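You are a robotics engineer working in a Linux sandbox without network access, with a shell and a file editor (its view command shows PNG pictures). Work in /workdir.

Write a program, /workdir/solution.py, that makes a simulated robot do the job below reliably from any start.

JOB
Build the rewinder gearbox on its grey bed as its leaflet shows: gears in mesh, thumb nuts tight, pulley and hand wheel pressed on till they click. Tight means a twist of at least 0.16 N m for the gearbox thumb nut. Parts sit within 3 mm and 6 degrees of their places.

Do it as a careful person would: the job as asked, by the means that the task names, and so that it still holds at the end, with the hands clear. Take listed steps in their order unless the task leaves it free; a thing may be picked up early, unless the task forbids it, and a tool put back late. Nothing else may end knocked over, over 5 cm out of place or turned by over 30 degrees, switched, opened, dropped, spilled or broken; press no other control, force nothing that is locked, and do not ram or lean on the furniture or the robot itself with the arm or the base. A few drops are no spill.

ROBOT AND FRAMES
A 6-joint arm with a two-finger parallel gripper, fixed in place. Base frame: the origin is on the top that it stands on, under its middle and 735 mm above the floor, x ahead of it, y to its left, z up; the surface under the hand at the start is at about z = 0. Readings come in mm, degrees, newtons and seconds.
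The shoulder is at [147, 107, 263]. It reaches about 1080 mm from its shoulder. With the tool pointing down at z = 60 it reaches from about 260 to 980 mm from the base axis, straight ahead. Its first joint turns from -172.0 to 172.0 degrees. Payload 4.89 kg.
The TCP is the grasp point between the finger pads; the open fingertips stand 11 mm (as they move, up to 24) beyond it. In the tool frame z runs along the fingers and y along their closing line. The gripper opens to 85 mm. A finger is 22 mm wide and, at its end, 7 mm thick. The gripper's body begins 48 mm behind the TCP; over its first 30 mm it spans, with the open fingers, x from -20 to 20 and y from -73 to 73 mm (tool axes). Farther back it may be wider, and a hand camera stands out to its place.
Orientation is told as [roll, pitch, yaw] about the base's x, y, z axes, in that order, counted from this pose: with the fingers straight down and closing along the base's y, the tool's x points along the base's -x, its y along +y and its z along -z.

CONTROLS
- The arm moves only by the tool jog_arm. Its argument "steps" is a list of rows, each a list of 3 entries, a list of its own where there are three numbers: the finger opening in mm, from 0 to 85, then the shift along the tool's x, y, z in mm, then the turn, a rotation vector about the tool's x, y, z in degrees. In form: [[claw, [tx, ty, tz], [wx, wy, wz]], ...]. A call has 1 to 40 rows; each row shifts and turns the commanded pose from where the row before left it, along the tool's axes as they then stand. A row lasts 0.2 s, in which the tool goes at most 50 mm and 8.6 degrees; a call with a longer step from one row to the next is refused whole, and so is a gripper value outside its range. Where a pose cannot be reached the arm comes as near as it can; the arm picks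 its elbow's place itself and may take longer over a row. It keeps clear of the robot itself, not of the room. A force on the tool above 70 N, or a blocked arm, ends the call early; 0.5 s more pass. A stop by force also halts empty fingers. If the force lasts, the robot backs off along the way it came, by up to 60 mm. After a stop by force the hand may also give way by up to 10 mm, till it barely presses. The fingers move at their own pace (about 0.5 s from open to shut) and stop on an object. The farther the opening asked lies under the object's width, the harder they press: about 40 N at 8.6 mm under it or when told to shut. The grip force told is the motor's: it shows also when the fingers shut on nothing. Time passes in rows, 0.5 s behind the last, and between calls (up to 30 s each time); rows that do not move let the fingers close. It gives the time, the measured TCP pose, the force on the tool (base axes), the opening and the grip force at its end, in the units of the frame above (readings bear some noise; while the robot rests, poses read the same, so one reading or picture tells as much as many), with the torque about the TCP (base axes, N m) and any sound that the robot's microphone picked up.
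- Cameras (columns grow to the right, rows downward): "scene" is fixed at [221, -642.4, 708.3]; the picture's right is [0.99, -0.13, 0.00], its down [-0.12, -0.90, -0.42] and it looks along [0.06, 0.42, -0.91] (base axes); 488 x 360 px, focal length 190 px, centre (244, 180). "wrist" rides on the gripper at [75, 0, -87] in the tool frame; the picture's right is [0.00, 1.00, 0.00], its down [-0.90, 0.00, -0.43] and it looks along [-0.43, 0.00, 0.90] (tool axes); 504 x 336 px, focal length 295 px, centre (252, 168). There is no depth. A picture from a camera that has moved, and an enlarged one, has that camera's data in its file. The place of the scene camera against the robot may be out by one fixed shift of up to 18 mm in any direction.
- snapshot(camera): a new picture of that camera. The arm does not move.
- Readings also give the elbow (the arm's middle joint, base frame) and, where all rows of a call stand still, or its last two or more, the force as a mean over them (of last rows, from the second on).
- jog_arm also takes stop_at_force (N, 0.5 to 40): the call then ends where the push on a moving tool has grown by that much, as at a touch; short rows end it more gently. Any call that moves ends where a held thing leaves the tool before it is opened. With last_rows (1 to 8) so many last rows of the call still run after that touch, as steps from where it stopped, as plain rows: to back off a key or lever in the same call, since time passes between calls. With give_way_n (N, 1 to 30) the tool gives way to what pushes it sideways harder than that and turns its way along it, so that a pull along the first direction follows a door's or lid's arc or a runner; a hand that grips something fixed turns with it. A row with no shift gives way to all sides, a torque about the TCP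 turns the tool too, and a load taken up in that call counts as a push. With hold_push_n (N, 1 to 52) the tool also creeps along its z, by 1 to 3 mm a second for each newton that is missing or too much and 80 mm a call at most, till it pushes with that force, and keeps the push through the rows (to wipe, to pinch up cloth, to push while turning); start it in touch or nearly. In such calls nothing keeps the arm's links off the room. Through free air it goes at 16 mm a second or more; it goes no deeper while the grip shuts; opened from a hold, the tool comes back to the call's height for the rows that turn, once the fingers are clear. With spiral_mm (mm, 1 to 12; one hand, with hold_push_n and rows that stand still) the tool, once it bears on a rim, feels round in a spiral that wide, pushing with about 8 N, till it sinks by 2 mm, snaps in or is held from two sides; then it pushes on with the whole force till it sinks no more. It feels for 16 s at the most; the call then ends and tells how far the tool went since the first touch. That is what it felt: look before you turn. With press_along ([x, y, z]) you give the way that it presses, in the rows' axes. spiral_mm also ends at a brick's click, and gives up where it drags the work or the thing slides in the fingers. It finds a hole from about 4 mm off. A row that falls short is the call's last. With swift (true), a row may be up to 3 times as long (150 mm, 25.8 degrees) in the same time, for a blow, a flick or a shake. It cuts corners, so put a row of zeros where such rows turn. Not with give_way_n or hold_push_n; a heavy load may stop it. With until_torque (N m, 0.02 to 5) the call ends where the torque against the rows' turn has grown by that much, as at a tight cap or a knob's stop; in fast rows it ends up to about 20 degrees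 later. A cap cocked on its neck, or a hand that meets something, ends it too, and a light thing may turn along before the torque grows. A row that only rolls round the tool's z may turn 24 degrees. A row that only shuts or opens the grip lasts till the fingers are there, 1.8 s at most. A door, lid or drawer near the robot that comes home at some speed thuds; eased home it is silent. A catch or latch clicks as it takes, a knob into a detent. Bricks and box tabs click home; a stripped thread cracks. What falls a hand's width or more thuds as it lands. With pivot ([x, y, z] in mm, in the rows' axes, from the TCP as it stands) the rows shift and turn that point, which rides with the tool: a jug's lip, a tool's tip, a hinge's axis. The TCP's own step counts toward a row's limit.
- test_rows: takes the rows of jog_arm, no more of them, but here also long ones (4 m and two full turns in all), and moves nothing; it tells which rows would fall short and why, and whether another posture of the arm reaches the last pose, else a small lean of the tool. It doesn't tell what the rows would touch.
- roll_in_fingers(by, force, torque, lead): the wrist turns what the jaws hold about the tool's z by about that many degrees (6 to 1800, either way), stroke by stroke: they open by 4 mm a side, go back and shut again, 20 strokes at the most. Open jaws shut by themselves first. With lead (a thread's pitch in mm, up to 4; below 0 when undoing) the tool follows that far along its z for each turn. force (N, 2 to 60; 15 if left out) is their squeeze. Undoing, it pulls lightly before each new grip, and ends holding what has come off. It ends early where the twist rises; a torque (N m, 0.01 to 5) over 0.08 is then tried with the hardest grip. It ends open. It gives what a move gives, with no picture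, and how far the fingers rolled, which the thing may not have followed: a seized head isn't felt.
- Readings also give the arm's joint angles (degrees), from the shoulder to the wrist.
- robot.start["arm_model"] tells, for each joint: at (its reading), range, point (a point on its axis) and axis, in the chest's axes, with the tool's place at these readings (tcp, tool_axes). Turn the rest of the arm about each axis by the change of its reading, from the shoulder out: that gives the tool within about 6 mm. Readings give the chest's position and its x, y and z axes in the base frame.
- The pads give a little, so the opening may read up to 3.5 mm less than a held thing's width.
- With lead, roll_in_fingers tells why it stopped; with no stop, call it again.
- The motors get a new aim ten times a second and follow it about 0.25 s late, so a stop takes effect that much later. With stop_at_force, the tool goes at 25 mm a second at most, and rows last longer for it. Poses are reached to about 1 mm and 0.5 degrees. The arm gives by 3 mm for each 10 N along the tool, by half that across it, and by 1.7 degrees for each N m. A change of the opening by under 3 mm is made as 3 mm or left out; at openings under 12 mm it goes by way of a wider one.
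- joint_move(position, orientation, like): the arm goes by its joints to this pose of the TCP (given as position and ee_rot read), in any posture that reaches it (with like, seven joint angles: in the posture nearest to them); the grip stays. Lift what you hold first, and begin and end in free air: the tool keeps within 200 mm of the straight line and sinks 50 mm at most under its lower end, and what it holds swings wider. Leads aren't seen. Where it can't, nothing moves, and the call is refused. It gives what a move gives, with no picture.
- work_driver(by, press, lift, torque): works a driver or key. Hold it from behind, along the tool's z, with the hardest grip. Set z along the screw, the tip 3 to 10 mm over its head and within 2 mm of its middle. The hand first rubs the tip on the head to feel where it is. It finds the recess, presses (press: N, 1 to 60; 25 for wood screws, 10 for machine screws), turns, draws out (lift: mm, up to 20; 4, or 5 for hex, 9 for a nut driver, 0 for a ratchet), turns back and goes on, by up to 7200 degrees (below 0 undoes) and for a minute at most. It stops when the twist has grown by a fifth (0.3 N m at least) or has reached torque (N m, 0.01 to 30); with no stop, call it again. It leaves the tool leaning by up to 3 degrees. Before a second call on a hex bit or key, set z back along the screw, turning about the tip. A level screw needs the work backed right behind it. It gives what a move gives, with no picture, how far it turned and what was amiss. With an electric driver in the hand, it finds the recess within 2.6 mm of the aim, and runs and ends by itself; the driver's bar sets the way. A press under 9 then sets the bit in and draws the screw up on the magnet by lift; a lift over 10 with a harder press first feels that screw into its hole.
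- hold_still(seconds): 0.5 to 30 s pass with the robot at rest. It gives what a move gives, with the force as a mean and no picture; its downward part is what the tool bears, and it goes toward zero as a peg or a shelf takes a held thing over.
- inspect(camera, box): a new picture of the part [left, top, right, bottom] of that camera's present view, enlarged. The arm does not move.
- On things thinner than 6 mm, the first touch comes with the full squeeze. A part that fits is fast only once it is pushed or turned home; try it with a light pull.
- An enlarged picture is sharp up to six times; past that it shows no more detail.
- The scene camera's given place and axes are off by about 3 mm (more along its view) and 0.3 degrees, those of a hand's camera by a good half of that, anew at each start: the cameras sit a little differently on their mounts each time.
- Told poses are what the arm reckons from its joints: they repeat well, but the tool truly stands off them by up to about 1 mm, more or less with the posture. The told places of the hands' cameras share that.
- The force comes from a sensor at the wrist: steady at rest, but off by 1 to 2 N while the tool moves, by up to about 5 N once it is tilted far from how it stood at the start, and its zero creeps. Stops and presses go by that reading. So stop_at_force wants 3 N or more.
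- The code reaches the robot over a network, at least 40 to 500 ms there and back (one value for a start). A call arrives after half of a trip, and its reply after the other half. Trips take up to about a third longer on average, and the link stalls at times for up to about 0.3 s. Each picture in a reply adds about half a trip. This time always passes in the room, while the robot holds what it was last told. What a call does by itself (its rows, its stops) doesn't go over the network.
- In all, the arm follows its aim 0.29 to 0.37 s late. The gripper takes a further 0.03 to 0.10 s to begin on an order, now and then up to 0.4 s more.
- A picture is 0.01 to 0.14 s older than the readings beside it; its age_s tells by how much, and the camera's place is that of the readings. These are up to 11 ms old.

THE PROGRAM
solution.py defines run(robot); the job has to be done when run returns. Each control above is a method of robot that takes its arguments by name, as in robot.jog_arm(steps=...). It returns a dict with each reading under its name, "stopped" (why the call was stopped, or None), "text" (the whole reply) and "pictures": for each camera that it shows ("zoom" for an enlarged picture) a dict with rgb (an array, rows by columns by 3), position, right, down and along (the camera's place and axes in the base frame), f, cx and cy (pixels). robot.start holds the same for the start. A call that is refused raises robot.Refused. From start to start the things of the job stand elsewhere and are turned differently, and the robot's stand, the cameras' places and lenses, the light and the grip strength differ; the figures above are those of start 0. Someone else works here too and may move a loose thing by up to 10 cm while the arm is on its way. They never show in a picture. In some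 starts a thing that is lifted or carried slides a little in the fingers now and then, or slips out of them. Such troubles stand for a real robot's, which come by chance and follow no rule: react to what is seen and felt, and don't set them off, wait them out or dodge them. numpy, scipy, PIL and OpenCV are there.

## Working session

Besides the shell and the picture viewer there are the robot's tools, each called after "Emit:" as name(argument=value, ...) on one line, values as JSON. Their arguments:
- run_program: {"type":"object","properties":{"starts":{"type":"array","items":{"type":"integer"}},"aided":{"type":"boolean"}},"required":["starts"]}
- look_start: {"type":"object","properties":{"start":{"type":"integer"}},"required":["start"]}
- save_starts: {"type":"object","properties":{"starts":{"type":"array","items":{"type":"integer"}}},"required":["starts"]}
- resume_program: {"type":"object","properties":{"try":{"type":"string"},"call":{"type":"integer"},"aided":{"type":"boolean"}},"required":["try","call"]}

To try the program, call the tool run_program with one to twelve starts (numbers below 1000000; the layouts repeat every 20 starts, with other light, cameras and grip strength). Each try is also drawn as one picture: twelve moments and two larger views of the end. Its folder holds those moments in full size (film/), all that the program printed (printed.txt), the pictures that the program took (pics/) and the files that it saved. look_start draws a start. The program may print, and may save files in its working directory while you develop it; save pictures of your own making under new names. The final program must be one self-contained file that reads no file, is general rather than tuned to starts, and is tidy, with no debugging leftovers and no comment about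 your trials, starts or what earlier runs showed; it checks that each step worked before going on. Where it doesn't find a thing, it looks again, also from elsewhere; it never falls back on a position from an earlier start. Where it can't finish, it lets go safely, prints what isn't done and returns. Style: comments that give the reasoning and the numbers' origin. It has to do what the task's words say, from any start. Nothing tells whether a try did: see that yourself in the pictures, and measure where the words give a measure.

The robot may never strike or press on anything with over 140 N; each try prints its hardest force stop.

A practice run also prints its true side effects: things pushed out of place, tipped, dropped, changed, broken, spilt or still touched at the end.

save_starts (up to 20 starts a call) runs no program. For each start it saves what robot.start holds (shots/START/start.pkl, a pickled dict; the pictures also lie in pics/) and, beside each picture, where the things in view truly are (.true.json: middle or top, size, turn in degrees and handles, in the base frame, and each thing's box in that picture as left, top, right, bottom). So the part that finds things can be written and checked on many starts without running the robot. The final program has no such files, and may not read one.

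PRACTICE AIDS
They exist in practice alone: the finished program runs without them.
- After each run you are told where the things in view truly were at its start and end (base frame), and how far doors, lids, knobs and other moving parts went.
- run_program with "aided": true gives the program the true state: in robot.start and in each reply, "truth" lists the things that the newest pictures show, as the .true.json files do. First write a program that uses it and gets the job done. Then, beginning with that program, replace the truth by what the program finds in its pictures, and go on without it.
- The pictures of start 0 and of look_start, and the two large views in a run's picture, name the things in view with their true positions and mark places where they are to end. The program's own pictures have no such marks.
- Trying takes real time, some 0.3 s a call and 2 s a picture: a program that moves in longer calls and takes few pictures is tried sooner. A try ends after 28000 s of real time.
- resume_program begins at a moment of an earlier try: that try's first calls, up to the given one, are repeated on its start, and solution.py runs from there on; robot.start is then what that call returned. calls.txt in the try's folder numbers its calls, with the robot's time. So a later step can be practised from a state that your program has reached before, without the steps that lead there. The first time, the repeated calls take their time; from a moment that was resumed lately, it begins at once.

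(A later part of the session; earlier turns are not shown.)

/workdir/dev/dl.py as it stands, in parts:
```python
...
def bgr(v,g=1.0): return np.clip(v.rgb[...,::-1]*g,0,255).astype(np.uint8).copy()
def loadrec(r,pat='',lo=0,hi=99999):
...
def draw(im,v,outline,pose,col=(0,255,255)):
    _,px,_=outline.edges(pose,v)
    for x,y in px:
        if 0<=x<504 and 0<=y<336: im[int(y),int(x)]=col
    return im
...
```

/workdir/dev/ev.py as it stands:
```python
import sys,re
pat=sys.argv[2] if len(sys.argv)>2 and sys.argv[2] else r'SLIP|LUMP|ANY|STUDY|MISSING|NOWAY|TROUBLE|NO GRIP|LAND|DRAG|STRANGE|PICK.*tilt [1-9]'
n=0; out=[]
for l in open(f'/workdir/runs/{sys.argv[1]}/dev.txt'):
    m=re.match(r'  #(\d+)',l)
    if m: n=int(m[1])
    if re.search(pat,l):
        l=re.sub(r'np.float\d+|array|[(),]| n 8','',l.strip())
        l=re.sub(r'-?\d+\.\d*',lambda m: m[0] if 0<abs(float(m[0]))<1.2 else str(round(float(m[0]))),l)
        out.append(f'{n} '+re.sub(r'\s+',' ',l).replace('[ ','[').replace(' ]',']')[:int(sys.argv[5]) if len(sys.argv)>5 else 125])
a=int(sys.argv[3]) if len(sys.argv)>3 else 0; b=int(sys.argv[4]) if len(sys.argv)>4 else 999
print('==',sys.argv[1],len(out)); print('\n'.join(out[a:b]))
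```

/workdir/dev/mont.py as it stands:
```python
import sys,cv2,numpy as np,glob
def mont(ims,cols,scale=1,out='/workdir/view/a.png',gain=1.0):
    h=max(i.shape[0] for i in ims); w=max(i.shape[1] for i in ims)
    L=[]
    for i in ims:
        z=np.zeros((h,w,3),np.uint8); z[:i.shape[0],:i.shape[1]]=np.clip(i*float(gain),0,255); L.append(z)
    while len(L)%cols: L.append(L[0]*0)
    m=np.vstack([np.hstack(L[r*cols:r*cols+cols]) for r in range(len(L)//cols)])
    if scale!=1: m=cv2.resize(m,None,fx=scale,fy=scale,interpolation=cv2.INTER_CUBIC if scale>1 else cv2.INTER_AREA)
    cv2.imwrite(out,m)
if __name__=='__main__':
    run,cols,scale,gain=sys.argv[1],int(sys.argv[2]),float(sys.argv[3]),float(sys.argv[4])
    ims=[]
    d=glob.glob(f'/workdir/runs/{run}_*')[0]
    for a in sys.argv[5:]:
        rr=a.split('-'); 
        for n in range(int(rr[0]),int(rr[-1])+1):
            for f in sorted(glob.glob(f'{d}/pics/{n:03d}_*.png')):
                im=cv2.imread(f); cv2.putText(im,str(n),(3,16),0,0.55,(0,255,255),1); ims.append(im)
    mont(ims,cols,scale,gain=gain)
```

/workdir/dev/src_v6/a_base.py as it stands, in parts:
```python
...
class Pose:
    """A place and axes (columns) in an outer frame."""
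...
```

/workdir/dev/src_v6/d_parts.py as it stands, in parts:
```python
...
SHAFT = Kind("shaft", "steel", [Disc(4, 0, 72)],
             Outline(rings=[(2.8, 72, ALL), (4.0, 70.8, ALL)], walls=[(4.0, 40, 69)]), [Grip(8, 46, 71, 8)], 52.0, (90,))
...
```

```bash
cd /workdir && python dev/ev.py 033_start13 'far|near|PICK|MISSING|SLIP|STANDS' 500 610 170 | tail; echo; python dev/ev.py 033_start3 'SLIP|LUMP|ANY|STANDS|STUDY|MISSING|NOWAY|TROUBLE|NO GRIP|LAND|DRAG|STRANGE|PICK|AFTER' 0 99999 150 | grep -v "tilt 0 lean 0.*w 8$" | head -90; grep -n "70 N\|above 70\|blocked" runs/033_start3/dev.txt | cut -c1-400
```

```text
== 033_start13 169


== 033_start3 68
97 SLIP shaft [554 -240 183]
141 AFTER [413 -88 40 0 429 -118 40 0 446 -148 40 0 592 -158 4 90] ['shaft' [446 -147 40] 0 0.7 'shaft' [430 -117 40] 0 0.7 'shaft' [415 -87 40] 0 0.7 'sh
183 SLIP shaft [470 -165 183]
216 AFTER [413 -88 40 0 528 -129 4 90 555 -266 42 0 592 -158 4 90] ['shaft' [529 -129 4] 90 0.99 'shaft' [415 -87 40] 0 0.72 'shaft' [592 -164 4] 90 0.68 
226 STUDY shaft 3 [0.05 0.67] [528 -129 4] free 0.76 [529 -129 6] 86 [528 -129 4 90]
226 PICK shaft [529 -129 4] tilt 90 lean -10 yaw 18 room 4 w 8
236 LAND shaft slant 80 lean 80 tilt 0
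284 SLIP shaft [622 -309 183]
328 AFTER [555 -266 42 0 581 -291 42 0 592 -158 4 90 677 -247 4 90] ['shaft' [678 -247 4] 90 0.89 'shaft' [461 -177 40] 0 0.72 'shaft' [446 -147 40] 0 0.7
338 STUDY shaft 3 [0.02 0.7] [678 -246 4] free 0.73 [678 -245 5] 90 [677 -247 4 90]
338 PICK shaft [678 -247 4] tilt 90 lean 0 yaw 47 room 10 w 8
348 LAND shaft slant -90 lean 0 tilt 90
371 STUDY shaft 3 [0.14 0.77] [593 -503 4] free 0.87 [593 -503 6] 90 [593 -503 4 90]
371 PICK shaft [594 -503 4] tilt 90 lean -10 yaw 48 room 30 w 8
381 LAND shaft slant 80 lean 80 tilt 0
419 MISSING
459 STUDY shaft 3 [0.28 0.81] [591 -155 4] free 0.91 [591 -156 5] 94 [592 -158 4 90]
459 PICK shaft [592 -164 4] tilt 94 lean -6 yaw 95 room -1 w 8
467 NO GRIP
467 MISSING
504 STUDY shaft 3 [0.36 0.6] [592 -158 4] free 0.65 [591 -157 6] 92 [592 -158 4 90]
504 PICK shaft [592 -158 4] tilt 90 lean -6 yaw 95 room 8 w 8
513 NO GRIP
513 MISSING
548 MISSING
585 MISSING
600 MISSING
651 STANDS [568 -114 0] 0.43
680 STUDY shaft 3 [0.38 0.66] [592 -156 4] free 0.71 [591 -156 4] 95 [592 -158 4 90]
680 PICK shaft [592 -158 4] tilt 90 lean 0 yaw 94 room 10 w 8
689 NO GRIP
689 MISSING
724 MISSING
761 MISSING
782 STUDY shaft 3 [0.39 0.61] [592 -157 4] free 0.65 [592 -158 4] 90 [592 -158 4 90]
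782 PICK shaft [591 -157 4] tilt 90 lean 0 yaw 96 room 10 w 8
792 LAND shaft slant 90 lean 0 tilt 90
816 STUDY shaft 3 [0.05 0.65] [422 36 4] free 0.71 [422 38 2] 94 [423 35 4 90]
816 PICK shaft [422 34 4] tilt 90 lean -14 yaw -85 room 30 w 8
826 LAND shaft slant 76 lean 76 tilt 0
849 SLIP shaft [509 -146 182]
866 STANDS [510 -147 0] 0.51
885 AFTER [510 -146 36 0 555 -266 42 0 581 -291 42 0 606 -317 42 180] ['shaft' [429 -115 40] 0 0.64 'shaft' [412 -85 40] 0 0.64 'shaft' [461 -174 40] 0 0.
893 MISSING
901 STANDS [508 -146 0] 0.5
908 MISSING
923 MISSING
934 STANDS [510 -147 0] 0.53
960 MISSING
971 STANDS [508 -146 0] 0.54
680:  #796 jog_arm 2r {'stop_at_force': 5} t=1546 p=[424.7, 19.0, 24.5] rot=[0.1, -0.2, 95.7] F=[0.4, -0.1, 1.1] T=[-0.02, -0.04, 0.02] gap=7.6/43.7 J=[-19, 24, 0, 146, 170, 90, -114] stopped in row 2: the force on the tool passed its limit at 70 N (the readings are from af stops so far=1, the hardest at 70 N stopped in row 2=the force on the tool passed its limit at 70 N (the readings are from af
681:  #797 jog_arm 2r  t=1548 p=[424.3, 19.1, 24.5] rot=[0.1, -0.2, 95.7] F=[0.6, -0.7, 0.1] T=[0.1, 0.07, 0.03] gap=19.6/0.1 J=[-19, 24, 0, 146, 170, 90, -114]  mean force=[0.26, -0.47, 0.33] stops so far=1, the hardest at 70 N
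682:  #798 jog_arm 4r  t=1551 p=[425.6, 19.1, 129.3] rot=[0.1, -0.2, 95.7] F=[0.0, 0.6, 0.3] T=[-0.08, -0.02, 0.03] gap=19.6/0.0 J=[-19, 1, 0, 142, 144, 90, -114]  stops so far=1, the hardest at 70 N
683:  #799 jog_arm 2r  t=1552 p=[424.4, 19.1, 131.2] rot=[0.1, -0.2, 95.7] F=[-0.1, 0.9, -0.4] T=[-0.12, -0.04, 0.03] gap=19.6/0.0 J=[-19, 1, 0, 143, 143, 90, -114]  stops so far=1, the hardest at 70 N
684:  #800 jog_arm 2r  t=1554 p=[424.0, 19.2, 131.1] rot=[0.1, -0.2, 95.7] F=[0.5, 0.8, -0.2] T=[-0.11, 0.03, 0.01] gap=84.8/0.0 J=[-19, 1, 0, 143, 143, 90, -114]  mean force=[0.29, 0.65, -0.22] stops so far=1, the hardest at 70 N
685:  #802 jog_arm 22r  t=1560 p=[480.2, 0.4, 309.7] rot=[-0.2, 22.0, -0.1] F=[0.7, 0.4, -1.1] T=[-0.08, 0.15, 0.02] gap=84.8/0.0 J=[-15, 3, 0, 104, 86, 96, -14]  mean force=[0.66, 0.34, -0.88] stops so far=1, the hardest at 70 N
687:  #805 jog_arm 10r  t=1564 p=[467.1, 104.0, 309.9] rot=[0.1, 21.9, 14.1] F=[1.2, -0.1, -0.9] T=[-0.02, 0.2, -0.01] gap=84.8/0.1 J=[-1, 3, 0, 104, 86, 96, -14]  mean force=[1.01, 0.41, -0.94] stops so far=1, the hardest at 70 N
689:  #807 jog_arm 2r  t=1566 p=[467.1, 104.0, 309.9] rot=[0.1, 21.9, 14.1] F=[1.1, 0.1, -0.9] T=[-0.04, 0.19, 0.01] gap=84.8/0.0 J=[-1, 3, 0, 104, 86, 96, -14]  mean force=[1.18, 0.0, -0.89] stops so far=1, the hardest at 70 N
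690:  #809 jog_arm 20r  t=1571 p=[382.8, -33.6, 140.9] rot=[0.0, -30.0, 59.9] F=[-0.4, 0.7, 1.3] T=[-0.17, -0.06, 0.0] gap=84.8/0.0 J=[-55, -10, 0, 152, 128, 63, -118]  mean force=[-0.3, 0.61, 1.07] stops so far=1, the hardest at 70 N
692:  #812 jog_arm 15r  t=1576 p=[461.4, -34.0, 140.2] rot=[0.1, -30.0, 120.0] F=[0.4, 1.1, -0.1] T=[-0.16, 0.03, 0.07] gap=84.8/0.0 J=[-33, 14, 0, 122, 108, 77, -156]  mean force=[0.36, 1.0, -0.16] stops so far=1, the hardest at 70 N
694:  #815 jog_arm 25r  t=1582 p=[404.9, 34.2, 140.3] rot=[0.0, -10.0, 0.1] F=[0.9, -0.1, 0.4] T=[-0.01, 0.09, 0.01] gap=84.8/0.1 J=[-20, -6, 0, 152, 155, 87, -20]  mean force=[0.78, -0.08, 0.38] stops so far=1, the hardest at 70 N
698:  #818 jog_arm 2r  t=1596 p=[405.0, 34.2, 140.3] rot=[0.0, -10.0, 0.1] F=[0.6, -0.3, 0.7] T=[0.02, 0.06, 0.02] gap=84.8/0.0 J=[-20, -6, 0, 152, 155, 87, -20]  mean force=[0.81, -0.22, 0.45] stops so far=1, the hardest at 70 N
699:  #819 jog_arm 2r  t=1598 p=[404.9, 34.2, 140.3] rot=[0.0, -10.0, 0.1] F=[0.8, -0.2, 0.1] T=[0.01, 0.07, 0.02] gap=19.9/0.1 J=[-20, -6, 0, 152, 155, 87, -20]  mean force=[0.82, -0.21, 0.44] stops so far=1, the hardest at 70 N
700:  #821 jog_arm 19r  t=1602 p=[419.5, 57.6, 132.3] rot=[-0.3, -14.4, -84.5] F=[0.2, -0.2, 0.0] T=[0.02, 0.01, 0.02] gap=19.9/0.0 J=[-3, 4, 0, 142, 147, 104, 82]  mean force=[0.37, -0.47, -0.35] stops so far=1, the hardest at 70 N
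701:  #822 jog_arm 2r  t=1604 p=[419.6, 57.9, 133.3] rot=[-0.3, -14.4, -84.5] F=[0.8, -0.2, -0.6] T=[-0.02, 0.09, 0.01] gap=19.9/0.1 J=[-3, 4, 0, 142, 147, 104, 82]  stops so far=1, the hardest at 70 N
702:  #823 jog_arm 9r {'stop_at_force': 5} t=1609 p=[420.0, 57.9, 26.1] rot=[0.1, -14.5, -84.6] F=[1.2, -0.7, -0.5] T=[0.08, 0.13, -0.01] gap=19.9/0.0 J=[-3, 26, 0, 145, 173, 104, 82] stopped in row 9: the force on the tool changed by as much as was asked; the commanded pos stops so far=1, the hardest at 70 N stopped in row 9=the force on the tool changed by as much as was asked; the commanded pos
703:  #824 jog_arm 2r  t=1611 p=[419.9, 57.8, 26.1] rot=[0.2, -14.5, -84.6] F=[1.1, -0.5, -0.3] T=[0.06, 0.11, -0.01] gap=19.9/0.0 J=[-3, 26, 0, 145, 174, 104, 82]  stops so far=1, the hardest at 70 N
704:  #825 jog_arm 2r  t=1612 p=[420.0, 57.8, 27.0] rot=[0.2, -14.5, -84.6] F=[-0.1, -0.1, 2.2] T=[0.11, 0.0, 0.03] gap=7.9/43.6 J=[-3, 26, 0, 145, 173, 104, 82]  mean force=[-0.25, -0.35, 1.88] stops so far=1, the hardest at 70 N
705:  #826 jog_arm 8r  t=1615 p=[419.5, 57.8, 133.0] rot=[0.2, -14.5, -84.6] F=[0.6, -0.6, -0.4] T=[0.06, 0.06, 0.0] gap=7.9/43.4 J=[-3, 4, 0, 142, 148, 104, 82]  stops so far=1, the hardest at 70 N
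707:  #829 jog_arm 26r  t=1622 p=[483.7, -77.8, 83.0] rot=[-0.2, 75.6, -39.0] F=[0.1, 1.5, -2.1] T=[0.08, 0.16, 0.22] gap=7.9/43.9 J=[-32, 52, 0, 84, 61, 84, 2]  stops so far=1, the hardest at 70 N
708:  #830 jog_arm 2r {'stop_at_force': 5} t=1625 p=[484.1, -77.7, 62.8] rot=[-0.2, 75.5, -39.0] F=[0.1, 1.3, -2.4] T=[0.11, 0.17, 0.16] gap=7.9/44.2 J=[-32, 54, 0, 84, 62, 84, 2] stopped in row 1: the force on the tool changed by as much as was asked; the commanded pos stops so far=1, the hardest at 70 N stopped in row 1=the force on the tool changed by as much as was asked; the commanded pose no
709:  #831 jog_arm 2r  t=1626 p=[484.0, -77.7, 62.8] rot=[-0.2, 75.6, -39.0] F=[0.1, 1.3, -2.1] T=[0.11, 0.18, 0.16] gap=19.6/0.0 J=[-32, 54, 0, 84, 62, 84, 2]  mean force=[0.18, 1.4, -2.22] stops so far=1, the hardest at 70 N
711:  #833 jog_arm 3r  t=1628 p=[483.2, -77.6, 123.5] rot=[-0.2, 75.5, -39.0] F=[0.5, 1.7, -2.0] T=[0.1, 0.18, 0.26] gap=19.6/0.1 J=[-32, 48, 0, 84, 57, 84, 2]  stops so far=1, the hardest at 70 N
712:  #834 jog_arm 2r  t=1630 p=[483.2, -77.6, 123.4] rot=[-0.2, 75.6, -39.0] F=[0.6, 1.8, -2.3] T=[0.12, 0.21, 0.28] gap=84.8/0.0 J=[-32, 48, 0, 84, 57, 84, 2]  mean force=[0.61, 1.76, -2.21] stops so far=1, the hardest at 70 N
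713:  #836 jog_arm 18r  t=1635 p=[500.8, -83.2, 200.2] rot=[0.1, 0.2, -28.8] F=[0.7, 0.0, -0.4] T=[-0.01, 0.08, 0.02] gap=84.8/0.1 J=[-28, 3, 0, 126, 128, 90, 1]  mean force=[0.71, -0.01, -0.35] stops so far=1, the hardest at 70 N
717:  #839 jog_arm 7r  t=1638 p=[466.7, -63.6, 122.0] rot=[0.1, 0.2, -28.8] F=[0.4, -0.1, 0.0] T=[0.0, 0.04, 0.04] gap=19.9/0.0 J=[-28, 8, 0, 136, 144, 90, 1]  stops so far=1, the hardest at 70 N
720:  #841 jog_arm 2r  t=1640 p=[466.7, -63.6, 122.1] rot=[0.1, 0.2, -28.8] F=[0.6, -0.1, 0.0] T=[-0.01, 0.06, 0.04] gap=19.9/0.0 J=[-28, 8, 0, 136, 144, 90, 1]  stops so far=1, the hardest at 70 N
721:  #842 jog_arm 4r {'stop_at_force': 7} t=1643 p=[466.4, -62.9, 76.3] rot=[0.0, -0.2, -28.5] F=[0.9, 0.2, 0.2] T=[-0.05, 0.1, 0.02] gap=19.9/0.1 J=[-28, 16, 0, 138, 155, 90, 1]  stops so far=1, the hardest at 70 N
722:  #843 jog_arm 2r  t=1644 p=[466.4, -63.0, 76.4] rot=[0.0, -0.2, -28.5] F=[0.9, 0.2, 0.2] T=[-0.06, 0.11, 0.04] gap=7.9/43.7 J=[-28, 16, 0, 138, 155, 90, 1]  mean force=[0.89, 0.12, 0.29] stops so far=1, the hardest at 70 N
725:  #845 jog_arm 8r  t=1647 p=[465.8, -63.0, 181.9] rot=[0.0, -0.2, -28.5] F=[1.1, 0.2, -0.5] T=[-0.05, 0.13, 0.04] gap=7.9/43.4 J=[-28, 0, 0, 133, 133, 90, 1]  stops so far=1, the hardest at 70 N
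727:  #848 jog_arm 10r  t=1651 p=[509.3, -145.5, 182.5] rot=[-0.2, -0.1, -44.9] F=[0.4, -0.1, -0.8] T=[0.0, 0.05, 0.03] gap=7.9/44.0 J=[-34, 8, 0, 123, 132, 90, 11]  mean force=[0.67, -0.21, -0.53] stops so far=1, the hardest at 70 N
728:  #849 jog_arm 3r  t=1653 p=[509.3, -145.5, 182.4] rot=[-0.2, -0.1, -44.9] F=[0.4, 0.2, -0.3] T=[-0.04, 0.05, 0.02] gap=16.3/0.1 J=[-34, 8, 0, 123, 132, 90, 11]  mean force=[0.43, 0.08, -0.26] heard=thud stops so far=1, the hardest at 70 N
730:  #850 jog_arm 2r  t=1654 p=[509.3, -145.5, 182.4] rot=[-0.2, -0.1, -44.9] F=[0.7, 0.4, -0.2] T=[-0.06, 0.08, 0.03] gap=16.3/0.0 J=[-34, 8, 0, 123, 132, 90, 11]  mean force=[0.44, 0.08, -0.24] stops so far=1, the hardest at 70 N
731:  #851 jog_arm 2r  t=1656 p=[509.3, -145.4, 182.4] rot=[-0.2, -0.1, -44.9] F=[0.2, -0.1, 0.0] T=[0.0, 0.02, 0.02] gap=85.2/0.0 J=[-34, 8, 0, 123, 132, 90, 11]  mean force=[0.44, 0.1, -0.23] stops so far=1, the hardest at 70 N
732:  #853 jog_arm 14r  t=1660 p=[577.0, -154.5, 310.4] rot=[0.1, 21.9, -16.7] F=[1.0, 0.7, -0.8] T=[-0.09, 0.15, 0.07] gap=85.2/0.0 J=[-29, 19, 0, 84, 82, 94, -11]  mean force=[0.7, 0.86, -0.41] stops so far=1, the hardest at 70 N
734:  #856 jog_arm 10r  t=1664 p=[467.0, -103.8, 309.2] rot=[0.2, 21.9, -14.4] F=[1.1, 0.1, -0.6] T=[-0.04, 0.17, 0.04] gap=85.2/0.0 J=[-30, 3, 0, 104, 86, 96, -14]  mean force=[0.5, 0.57, -0.83] stops so far=1, the hardest at 70 N
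736:  #859 jog_arm 11r  t=1668 p=[597.0, -52.1, 310.0] rot=[-0.1, 22.0, -5.8] F=[0.2, 0.6, -1.0] T=[-0.1, 0.08, 0.06] gap=85.2/0.0 J=[-18, 20, 0, 84, 82, 95, -11]  mean force=[0.94, 0.88, -0.81] stops so far=1, the hardest at 70 N
738:  #862 jog_arm 10r  t=1671 p=[479.4, -0.3, 310.0] rot=[0.1, 22.0, 0.1] F=[1.3, 0.2, -1.4] T=[-0.02, 0.22, 0.03] gap=85.2/0.1 J=[-15, 3, 0, 104, 86, 96, -14]  mean force=[0.66, 0.46, -1.41] stops so far=1, the hardest at 70 N
740:  #865 jog_arm 13r  t=1676 p=[695.2, -138.6, 311.0] rot=[0.1, 21.9, -12.1] F=[1.1, 0.6, -1.3] T=[-0.11, 0.2, 0.07] gap=85.2/0.0 J=[-23, 35, 0, 60, 74, 94, -10]  mean force=[1.24, 0.59, -0.82] stops so far=1, the hardest at 70 N
743:  #867 jog_arm 2r  t=1680 p=[695.2, -138.6, 311.0] rot=[0.1, 21.9, -12.1] F=[0.9, 0.8, -1.1] T=[-0.14, 0.17, 0.08] gap=85.2/0.1 J=[-23, 35, 0, 60, 74, 94, -10]  mean force=[0.84, 0.81, -1.28] stops so far=1, the hardest at 70 N
744:  #869 jog_arm 38r  t=1689 p=[641.3, -321.1, 140.5] rot=[0.1, -29.9, 159.8] F=[1.2, 0.7, -0.9] T=[-0.09, 0.21, 0.11] gap=85.2/0.1 J=[-37, 49, 0, 63, 83, 99, 165]  mean force=[1.04, 0.9, -0.75] stops so far=1, the hardest at 70 N
746:  #872 jog_arm 30r  t=1696 p=[546.2, -286.7, 140.7] rot=[-0.1, -30.2, -20.0] F=[0.2, -0.7, 0.1] T=[0.06, -0.02, 0.11] gap=85.2/0.1 J=[-51, 22, 0, 131, 180, 75, -27]  mean force=[0.31, -0.48, 0.11] stops so far=1, the hardest at 70 N
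748:  #875 jog_arm 22r  t=1703 p=[584.7, -352.7, 139.3] rot=[0.1, -29.8, 79.9] F=[-0.2, 0.8, 0.2] T=[-0.11, -0.03, 0.02] gap=85.2/0.1 J=[-54, 37, 0, 86, 102, 69, -138]  mean force=[-0.17, 0.93, 0.09] stops so far=1, the hardest at 70 N
750:  #878 jog_arm 30r  t=1710 p=[602.0, -254.1, 140.3] rot=[0.1, -29.9, -99.8] F=[1.1, -0.9, -1.3] T=[0.01, 0.13, -0.04] gap=85.2/0.0 J=[-27, 30, 0, 110, 150, 118, 70]  mean force=[1.11, -0.79, -1.73] stops so far=1, the hardest at 70 N
752:  #881 jog_arm 14r  t=1715 p=[631.5, -271.4, 140.6] rot=[0.3, -30.1, -140.2] F=[0.5, -0.4, -1.5] T=[-0.05, 0.11, -0.02] gap=85.2/0.1 J=[-27, 38, 0, 88, 113, 118, 116]  mean force=[0.55, -0.22, -1.87] stops so far=1, the hardest at 70 N
754:  #884 jog_arm 31r  t=1723 p=[554.8, -335.7, 140.2] rot=[0.0, -30.0, 40.1] F=[-0.2, 1.1, 0.2] T=[-0.14, -0.05, -0.05] gap=85.2/0.2 J=[-59, 27, 0, 110, 131, 60, -101]  mean force=[-0.07, 1.11, 0.13] stops so far=1, the hardest at 70 N
758:  #887 jog_arm 2r  t=1725 p=[554.8, -335.7, 140.2] rot=[0.0, -30.0, 40.1] F=[-0.2, 1.1, 0.1] T=[-0.13, -0.07, -0.04] gap=85.2/0.0 J=[-59, 27, 0, 110, 131, 60, -101]  mean force=[-0.06, 1.1, 0.15] stops so far=1, the hardest at 70 N
759:  #889 jog_arm 22r  t=1731 p=[459.1, -141.3, 200.2] rot=[-0.2, 0.1, -41.0] F=[0.8, -0.5, -0.4] T=[0.06, 0.09, 0.02] gap=85.2/0.0 J=[-38, 0, 0, 129, 129, 90, 3]  mean force=[0.62, -0.12, -0.39] stops so far=1, the hardest at 70 N
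763:  #892 jog_arm 8r  t=1734 p=[423.9, -113.2, 124.3] rot=[-0.1, 0.1, -41.4] F=[0.7, -0.2, -0.6] T=[0.0, 0.08, 0.02] gap=20.4/0.1 J=[-38, 4, 0, 141, 145, 90, 4]  stops so far=1, the hardest at 70 N
767:  #894 jog_arm 2r  t=1736 p=[423.7, -112.9, 130.5] rot=[-0.1, 0.1, -41.4] F=[0.7, 0.1, -0.4] T=[-0.02, 0.08, 0.04] gap=20.4/0.0 J=[-38, 3, 0, 140, 143, 90, 4]  stops so far=1, the hardest at 70 N
768:  #895 jog_arm 2r  t=1738 p=[423.7, -112.9, 130.4] rot=[-0.1, 0.1, -41.4] F=[0.7, 0.3, -0.4] T=[-0.04, 0.07, 0.04] gap=85.2/0.0 J=[-38, 3, 0, 140, 143, 90, 4]  mean force=[0.77, 0.26, -0.47] stops so far=1, the hardest at 70 N
769:  #897 jog_arm 13r  t=1742 p=[466.2, -104.2, 310.1] rot=[0.1, 22.0, -14.3] F=[1.2, 0.4, -1.6] T=[-0.05, 0.21, 0.05] gap=85.2/0.1 J=[-30, 3, 0, 104, 86, 96, -14]  mean force=[0.96, 0.83, -0.92] stops so far=1, the hardest at 70 N
771:  #900 jog_arm 10r  t=1746 p=[428.7, -201.1, 310.3] rot=[0.3, 22.0, -28.3] F=[0.7, 1.4, -0.4] T=[-0.17, 0.1, 0.12] gap=85.2/0.0 J=[-44, 3, 0, 104, 86, 96, -14]  mean force=[0.53, 0.78, -0.61] stops so far=1, the hardest at 70 N
775:  #903 jog_arm 2r  t=1748 p=[428.7, -201.0, 310.3] rot=[0.3, 22.0, -28.3] F=[0.8, 1.3, -0.6] T=[-0.16, 0.12, 0.11] gap=85.2/0.0 J=[-44, 3, 0, 104, 86, 96, -14]  mean force=[0.74, 1.32, -0.5] stops so far=1, the hardest at 70 N
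776:  #905 jog_arm 11r  t=1752 p=[447.5, -108.8, 199.8] rot=[-0.1, -0.1, -32.6] F=[1.2, -0.2, -0.4] T=[0.02, 0.14, 0.03] gap=85.2/0.1 J=[-35, -4, 0, 132, 129, 90, -2]  mean force=[1.56, -0.01, -0.78] stops so far=1, the hardest at 70 N
779:  #907 jog_arm 8r  t=1755 p=[407.4, -84.6, 123.9] rot=[-0.1, -0.1, -32.6] F=[0.6, 0.6, -0.1] T=[-0.09, 0.05, 0.02] gap=19.6/0.2 J=[-36, 1, 0, 144, 145, 90, -3]  stops so far=1, the hardest at 70 N
783:  #909 jog_arm 2r  t=1757 p=[407.4, -84.2, 129.8] rot=[-0.1, -0.1, -32.6] F=[0.4, -0.2, -1.1] T=[0.0, 0.05, 0.03] gap=19.6/0.0 J=[-36, 0, 0, 144, 144, 90, -3]  stops so far=1, the hardest at 70 N
784:  #910 jog_arm 2r  t=1759 p=[407.4, -84.2, 129.8] rot=[-0.1, -0.1, -32.6] F=[0.5, -0.2, -1.2] T=[-0.01, 0.05, 0.03] gap=85.2/0.0 J=[-36, 0, 0, 144, 144, 90, -3]  mean force=[0.59, -0.13, -1.04] stops so far=1, the hardest at 70 N
785:  #912 jog_arm 12r  t=1762 p=[467.3, -104.1, 309.9] rot=[0.3, 22.1, -14.4] F=[0.9, 0.6, -1.0] T=[-0.11, 0.15, 0.07] gap=85.2/0.1 J=[-30, 4, 0, 104, 86, 95, -14]  mean force=[0.66, 0.94, -0.31] stops so far=1, the hardest at 70 N
787:  #915 jog_arm 10r  t=1766 p=[480.0, -1.0, 310.1] rot=[0.0, 22.2, 0.1] F=[1.5, 0.1, -1.4] T=[-0.03, 0.23, 0.03] gap=85.2/0.0 J=[-15, 4, 0, 104, 86, 96, -14]  mean force=[1.49, 0.51, -1.42] stops so far=1, the hardest at 70 N
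790:  #918 jog_arm 2r  t=1769 p=[480.0, -1.0, 310.0] rot=[0.0, 22.2, 0.1] F=[1.3, 0.0, -1.3] T=[-0.02, 0.21, 0.03] gap=85.2/0.0 J=[-15, 4, 0, 104, 86, 96, -14]  mean force=[1.4, -0.07, -1.34] stops so far=1, the hardest at 70 N
791:  #920 jog_arm 16r  t=1773 p=[488.7, -202.3, 199.9] rot=[0.1, -0.2, -43.3] F=[0.9, 0.5, -1.1] T=[-0.07, 0.13, 0.04] gap=85.2/0.1 J=[-42, 6, 0, 122, 129, 90, 2]  mean force=[1.05, -0.05, -1.05] stops so far=1, the hardest at 70 N
794:  #922 jog_arm 8r  t=1776 p=[454.6, -173.0, 124.2] rot=[0.1, -0.2, -43.3] F=[1.3, -0.2, -0.2] T=[0.0, 0.17, 0.06] gap=19.6/0.1 J=[-42, 10, 0, 133, 144, 90, 1]  stops so far=1, the hardest at 70 N
798:  #924 jog_arm 2r  t=1778 p=[454.8, -173.0, 130.2] rot=[0.1, -0.1, -43.3] F=[0.9, 0.3, -0.4] T=[-0.05, 0.11, 0.01] gap=19.6/0.0 J=[-42, 9, 0, 133, 142, 90, 1]  stops so far=1, the hardest at 70 N
799:  #925 jog_arm 2r  t=1780 p=[454.8, -173.1, 130.2] rot=[0.1, -0.1, -43.3] F=[1.0, 0.1, -0.4] T=[-0.02, 0.12, 0.01] gap=85.2/0.1 J=[-42, 9, 0, 133, 142, 90, 1]  mean force=[0.85, 0.17, -0.35] stops so far=1, the hardest at 70 N
800:  #927 jog_arm 13r  t=1784 p=[451.4, -154.2, 310.1] rot=[0.1, 22.1, -21.5] F=[1.2, 0.5, -1.4] T=[-0.04, 0.21, 0.06] gap=85.2/0.1 J=[-37, 4, 0, 104, 86, 96, -14]  mean force=[0.95, 0.94, -0.87] stops so far=1, the hardest at 70 N
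802:  #930 jog_arm 10r  t=1787 p=[401.6, -245.0, 309.9] rot=[-0.3, 22.1, -35.9] F=[1.5, 1.0, -0.3] T=[-0.12, 0.21, 0.1] gap=85.2/0.0 J=[-51, 4, 0, 104, 86, 96, -14]  mean force=[1.14, 0.53, -0.64] stops so far=1, the hardest at 70 N
804:  #933 jog_arm 10r  t=1791 p=[511.5, -297.2, 309.7] rot=[0.2, 21.9, -33.3] F=[0.8, 0.9, -1.1] T=[-0.1, 0.14, 0.09] gap=85.2/0.2 J=[-46, 20, 0, 84, 82, 94, -12]  mean force=[1.3, 0.69, -0.75] stops so far=1, the hardest at 70 N
807:  #935 jog_arm 2r  t=1794 p=[511.5, -297.1, 309.7] rot=[0.2, 21.9, -33.3] F=[1.0, 0.9, -1.1] T=[-0.11, 0.16, 0.1] gap=85.2/0.1 J=[-46, 20, 0, 84, 82, 94, -12]  mean force=[0.8, 0.88, -1.0] stops so far=1, the hardest at 70 N
808:  #937 jog_arm 35r  t=1802 p=[640.0, -320.3, 139.6] rot=[0.2, -30.2, 159.8] F=[0.8, 1.0, -1.1] T=[-0.1, 0.15, 0.13] gap=85.2/0.0 J=[-37, 49, 0, 63, 83, 99, 165]  mean force=[0.93, 1.13, -1.09] stops so far=1, the hardest at 70 N
810:  #940 jog_arm 30r  t=1810 p=[546.0, -286.8, 140.7] rot=[0.3, -29.9, -20.0] F=[0.5, -0.6, -0.5] T=[0.05, -0.01, 0.07] gap=85.2/0.0 J=[-51, 22, 0, 131, 179, 75, -28]  mean force=[0.59, -0.45, -0.43] stops so far=1, the hardest at 70 N
812:  #943 jog_arm 22r  t=1816 p=[584.9, -352.8, 139.9] rot=[0.3, -29.8, 79.9] F=[0.6, 0.9, 0.2] T=[-0.12, 0.02, 0.06] gap=85.2/0.0 J=[-54, 37, 0, 86, 101, 69, -138]  mean force=[0.31, 1.1, 0.23] stops so far=1, the hardest at 70 N
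814:  #946 jog_arm 30r  t=1824 p=[602.4, -254.2, 139.9] rot=[0.1, -30.0, -100.3] F=[1.1, -0.9, -2.1] T=[-0.08, 0.14, -0.03] gap=85.2/0.1 J=[-27, 30, 0, 110, 149, 119, 71]  mean force=[1.13, -0.87, -2.02] stops so far=1, the hardest at 70 N
816:  #949 jog_arm 25r  t=1830 p=[554.8, -335.5, 140.3] rot=[0.1, -30.4, 39.7] F=[0.4, 0.7, 0.1] T=[-0.09, 0.01, 0.01] gap=85.2/0.0 J=[-59, 27, 0, 110, 131, 60, -100]  mean force=[0.11, 0.75, -0.02] stops so far=1, the hardest at 70 N
818:  #952 jog_arm 31r  t=1838 p=[631.4, -271.3, 139.3] rot=[0.1, -29.9, -139.7] F=[1.4, -0.2, -2.4] T=[-0.12, 0.28, -0.04] gap=85.2/0.1 J=[-27, 38, 0, 88, 113, 118, 115]  mean force=[1.29, -0.08, -2.32] stops so far=1, the hardest at 70 N
821:  #955 jog_arm 2r  t=1841 p=[631.5, -271.3, 139.3] rot=[0.1, -29.9, -139.7] F=[1.4, -0.5, -2.4] T=[-0.09, 0.29, -0.06] gap=85.2/0.1 J=[-27, 38, 0, 88, 113, 118, 115]  mean force=[1.39, -0.27, -2.29] stops so far=1, the hardest at 70 N
822:  #957 jog_arm 24r  t=1847 p=[473.7, -176.8, 200.1] rot=[-0.2, 0.2, -44.1] F=[0.9, 0.2, -0.8] T=[-0.02, 0.11, 0.02] gap=85.2/0.1 J=[-40, 3, 0, 125, 128, 90, 4]  mean force=[0.81, 0.52, -0.75] stops so far=1, the hardest at 70 N
825:  #959 jog_arm 8r  t=1850 p=[440.4, -144.1, 124.6] rot=[-0.1, -0.1, -44.1] F=[1.1, 0.5, -0.6] T=[-0.08, 0.11, 0.05] gap=20.4/0.0 J=[-40, 7, 0, 137, 144, 90, 4]  stops so far=1, the hardest at 70 N
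829:  #961 jog_arm 2r  t=1852 p=[440.4, -143.7, 130.1] rot=[-0.1, -0.1, -44.1] F=[1.0, 0.2, -1.0] T=[-0.05, 0.13, 0.02] gap=20.4/0.1 J=[-40, 6, 0, 137, 143, 90, 4]  stops so far=1, the hardest at 70 N
830:  #962 jog_arm 2r  t=1853 p=[440.1, -143.8, 130.7] rot=[-0.1, -0.1, -44.1] F=[0.8, 0.1, -1.0] T=[-0.03, 0.09, 0.01] gap=85.2/0.0 J=[-40, 6, 0, 136, 143, 90, 4]  mean force=[0.81, 0.17, -0.93] stops so far=1, the hardest at 70 N
831:  #964 jog_arm 13r  t=1857 p=[450.6, -153.5, 310.0] rot=[-0.1, 21.9, -21.3] F=[1.0, 0.7, -1.9] T=[-0.05, 0.22, 0.06] gap=85.2/0.0 J=[-37, 3, 0, 104, 86, 96, -14]  mean force=[0.86, 0.9, -1.12] stops so far=1, the hardest at 70 N
833:  #967 jog_arm 10r  t=1861 p=[476.4, -52.4, 310.3] rot=[0.2, 22.0, -7.1] F=[0.9, 0.5, -1.6] T=[-0.07, 0.19, 0.07] gap=85.2/0.0 J=[-22, 3, 0, 104, 86, 96, -14]  mean force=[1.12, 0.92, -1.45] stops so far=1, the hardest at 70 N
835:  #970 jog_arm 10r  t=1865 p=[597.6, -52.0, 309.8] rot=[0.1, 22.0, -5.5] F=[0.6, 0.5, -0.5] T=[-0.09, 0.08, 0.07] gap=85.2/0.1 J=[-18, 20, 0, 84, 82, 94, -11]  mean force=[1.09, 0.77, -0.74] stops so far=1, the hardest at 70 N
839:  #973 jog_arm 2r  t=1868 p=[597.6, -52.0, 309.9] rot=[0.1, 22.0, -5.5] F=[0.5, 0.7, -0.8] T=[-0.11, 0.08, 0.07] gap=85.2/0.0 J=[-18, 20, 0, 84, 82, 94, -11]  mean force=[0.58, 0.67, -0.74] stops so far=1, the hardest at 70 N
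840:  #975 jog_arm 13r  t=1872 p=[542.3, -165.6, 199.9] rot=[-0.2, 0.0, -30.0] F=[0.8, 0.3, -0.7] T=[-0.06, 0.1, 0.04] gap=85.2/0.0 J=[-34, 11, 0, 116, 128, 90, -4]  mean force=[0.79, 0.07, -0.84] stops so far=1, the hardest at 70 N
843:  #977 jog_arm 7r  t=1875 p=[509.7, -146.1, 122.1] rot=[-0.2, 0.0, -30.0] F=[0.6, 0.6, -0.8] T=[-0.1, 0.07, 0.06] gap=20.4/0.0 J=[-34, 15, 0, 127, 142, 90, -4]  stops so far=1, the hardest at 70 N
846:  #979 jog_arm 2r  t=1876 p=[509.7, -146.1, 122.2] rot=[-0.2, 0.0, -30.0] F=[0.5, 0.7, -0.7] T=[-0.11, 0.05, 0.06] gap=20.4/0.1 J=[-34, 15, 0, 127, 142, 90, -4]  stops so far=1, the hardest at 70 N
847:  #980 jog_arm 4r {'stop_at_force': 7} t=1880 p=[509.8, -145.2, 76.2] rot=[-0.2, 0.0, -30.0] F=[1.0, -0.3, -0.5] T=[0.03, 0.14, 0.01] gap=20.4/0.1 J=[-34, 22, 0, 128, 150, 90, -4]  stops so far=1, the hardest at 70 N
848:  #981 jog_arm 2r  t=1881 p=[509.7, -145.3, 76.3] rot=[0.3, 0.2, -30.0] F=[1.0, 0.2, -0.2] T=[-0.01, 0.14, 0.03] gap=7.9/43.9 J=[-34, 22, 0, 128, 150, 90, -4]  mean force=[0.91, 0.18, -0.11] stops so far=1, the hardest at 70 N
851:  #983 jog_arm 8r  t=1884 p=[509.5, -146.2, 182.1] rot=[0.3, 0.1, -30.0] F=[1.4, 0.7, -1.2] T=[-0.11, 0.15, 0.02] gap=7.9/43.9 J=[-35, 8, 0, 123, 131, 90, -5]  stops so far=1, the hardest at 70 N
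853:  #986 jog_arm 14r  t=1888 p=[631.6, -341.7, 134.8] rot=[-0.2, 0.0, -44.5] F=[0.5, 0.5, -1.0] T=[-0.09, 0.04, 0.05] gap=7.9/43.7 J=[-42, 34, 0, 93, 127, 90, 2]  stops so far=1, the hardest at 70 N
855:  #988 jog_arm 2r  t=1890 p=[631.7, -341.9, 121.1] rot=[-0.2, 0.0, -44.5] F=[1.0, 0.4, -0.7] T=[-0.06, 0.12, 0.03] gap=7.9/43.6 J=[-42, 36, 0, 93, 129, 90, 2]  stops so far=1, the hardest at 70 N
859:  #990 jog_arm 2r  t=1892 p=[632.1, -341.7, 103.4] rot=[0.2, 0.3, -45.0] F=[0.6, 0.2, -1.2] T=[-0.02, 0.05, 0.03] gap=7.9/43.6 J=[-42, 37, 0, 94, 130, 90, 2]  stops so far=1, the hardest at 70 N
860:  #991 jog_arm 2r {'stop_at_force': 7} t=1894 p=[632.1, -342.0, 82.3] rot=[0.2, 0.3, -45.0] F=[0.0, -0.1, -0.1] T=[-0.04, -0.01, 0.04] gap=7.9/43.6 J=[-43, 39, 0, 94, 133, 90, 2] stopped in row 2: the force on the tool changed by as much as was asked; the commanded pos stops so far=1, the hardest at 70 N stopped in row 2=the force on the tool changed by as much as was asked; the commanded pose
862:  #992 jog_arm 2r  t=1896 p=[632.1, -342.0, 82.3] rot=[0.2, 0.3, -45.0] F=[0.2, 0.1, -0.6] T=[-0.02, 0.0, 0.03] gap=19.6/0.1 J=[-43, 39, 0, 94, 133, 90, 2]  mean force=[0.02, 0.14, -0.4] stops so far=1, the hardest at 70 N
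863:  #993 jog_arm 3r  t=1898 p=[631.9, -342.1, 130.5] rot=[0.2, 0.3, -45.0] F=[0.2, -0.1, -0.6] T=[-0.01, -0.01, 0.02] gap=19.6/0.0 J=[-43, 35, 0, 93, 127, 90, 2]  stops so far=1, the hardest at 70 N
866:  #995 jog_arm 2r  t=1899 p=[631.9, -342.1, 130.3] rot=[0.2, 0.3, -45.0] F=[0.3, 0.0, -0.9] T=[-0.02, 0.01, 0.02] gap=19.6/0.1 J=[-43, 35, 0, 93, 127, 90, 2]  mean force=[0.22, -0.11, -0.79] stops so far=1, the hardest at 70 N
867:  #996 jog_arm 2r  t=1901 p=[631.9, -342.1, 130.3] rot=[0.2, 0.3, -45.0] F=[0.2, -0.2, -0.8] T=[0.0, 0.0, 0.02] gap=85.2/0.1 J=[-43, 35, 0, 93, 127, 90, 2]  mean force=[0.2, -0.12, -0.75] stops so far=1, the hardest at 70 N
868:  #998 jog_arm 12r  t=1905 p=[523.0, -374.4, 279.6] rot=[0.0, 0.1, -52.1] F=[1.1, 0.5, -0.8] T=[-0.08, 0.15, 0.05] gap=85.2/0.1 J=[-52, 16, 0, 96, 112, 90, 0]  mean force=[0.62, 0.59, -0.57] stops so far=1, the hardest at 70 N
```

```bash
cd /workdir && grep -A14 "^PICK shaft \[ *600" runs/033_start13/dev.txt | grep -E "far|near|inspect" | head -12 | cut -c1-150; python - <<'E'
import sys; sys.path.insert(0,'/workdir/dev')
from dl import *
d=loadrec('033_start13','look',600,790); ims=[]
for v in d['views']:
    if v.n in range(601,609) or v.n in range(773,781):
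        ims.append(draw(bgr(v,1.2),v,SHAFT.outline,Pose([600.5,-90.5,-0.4]))); print(v.n,v.f)
cv2.imwrite('view/a.png',cv2.resize(np.hstack(ims[:3]),None,fx=0.8,fy=0.8))
E
```

```text
  #296 inspect shaft look
  far shaft [608.08 -77.72  -0.41] 0.39
  #298 inspect shaft look
  near shaft [-1.14  3.59  0.  ] [600.27 -91.4   -0.41] 0.11
  #510 inspect shaft look
  far shaft [607.88 -78.02  -0.41] 0.39
  #512 inspect shaft look
  near shaft [-0.58  3.58  0.  ] [600.27 -91.4   -0.41] 0.12
  #606 inspect shaft look
  far shaft [607.98 -77.73  -0.41] 0.39
  #608 inspect shaft look
  near shaft [-1.75  3.5   0.  ] [600.27 -91.4   -0.41] 0.12
606 1769.1
608 1501.0
773 294.8
778 1769.1
780 1501.0
```

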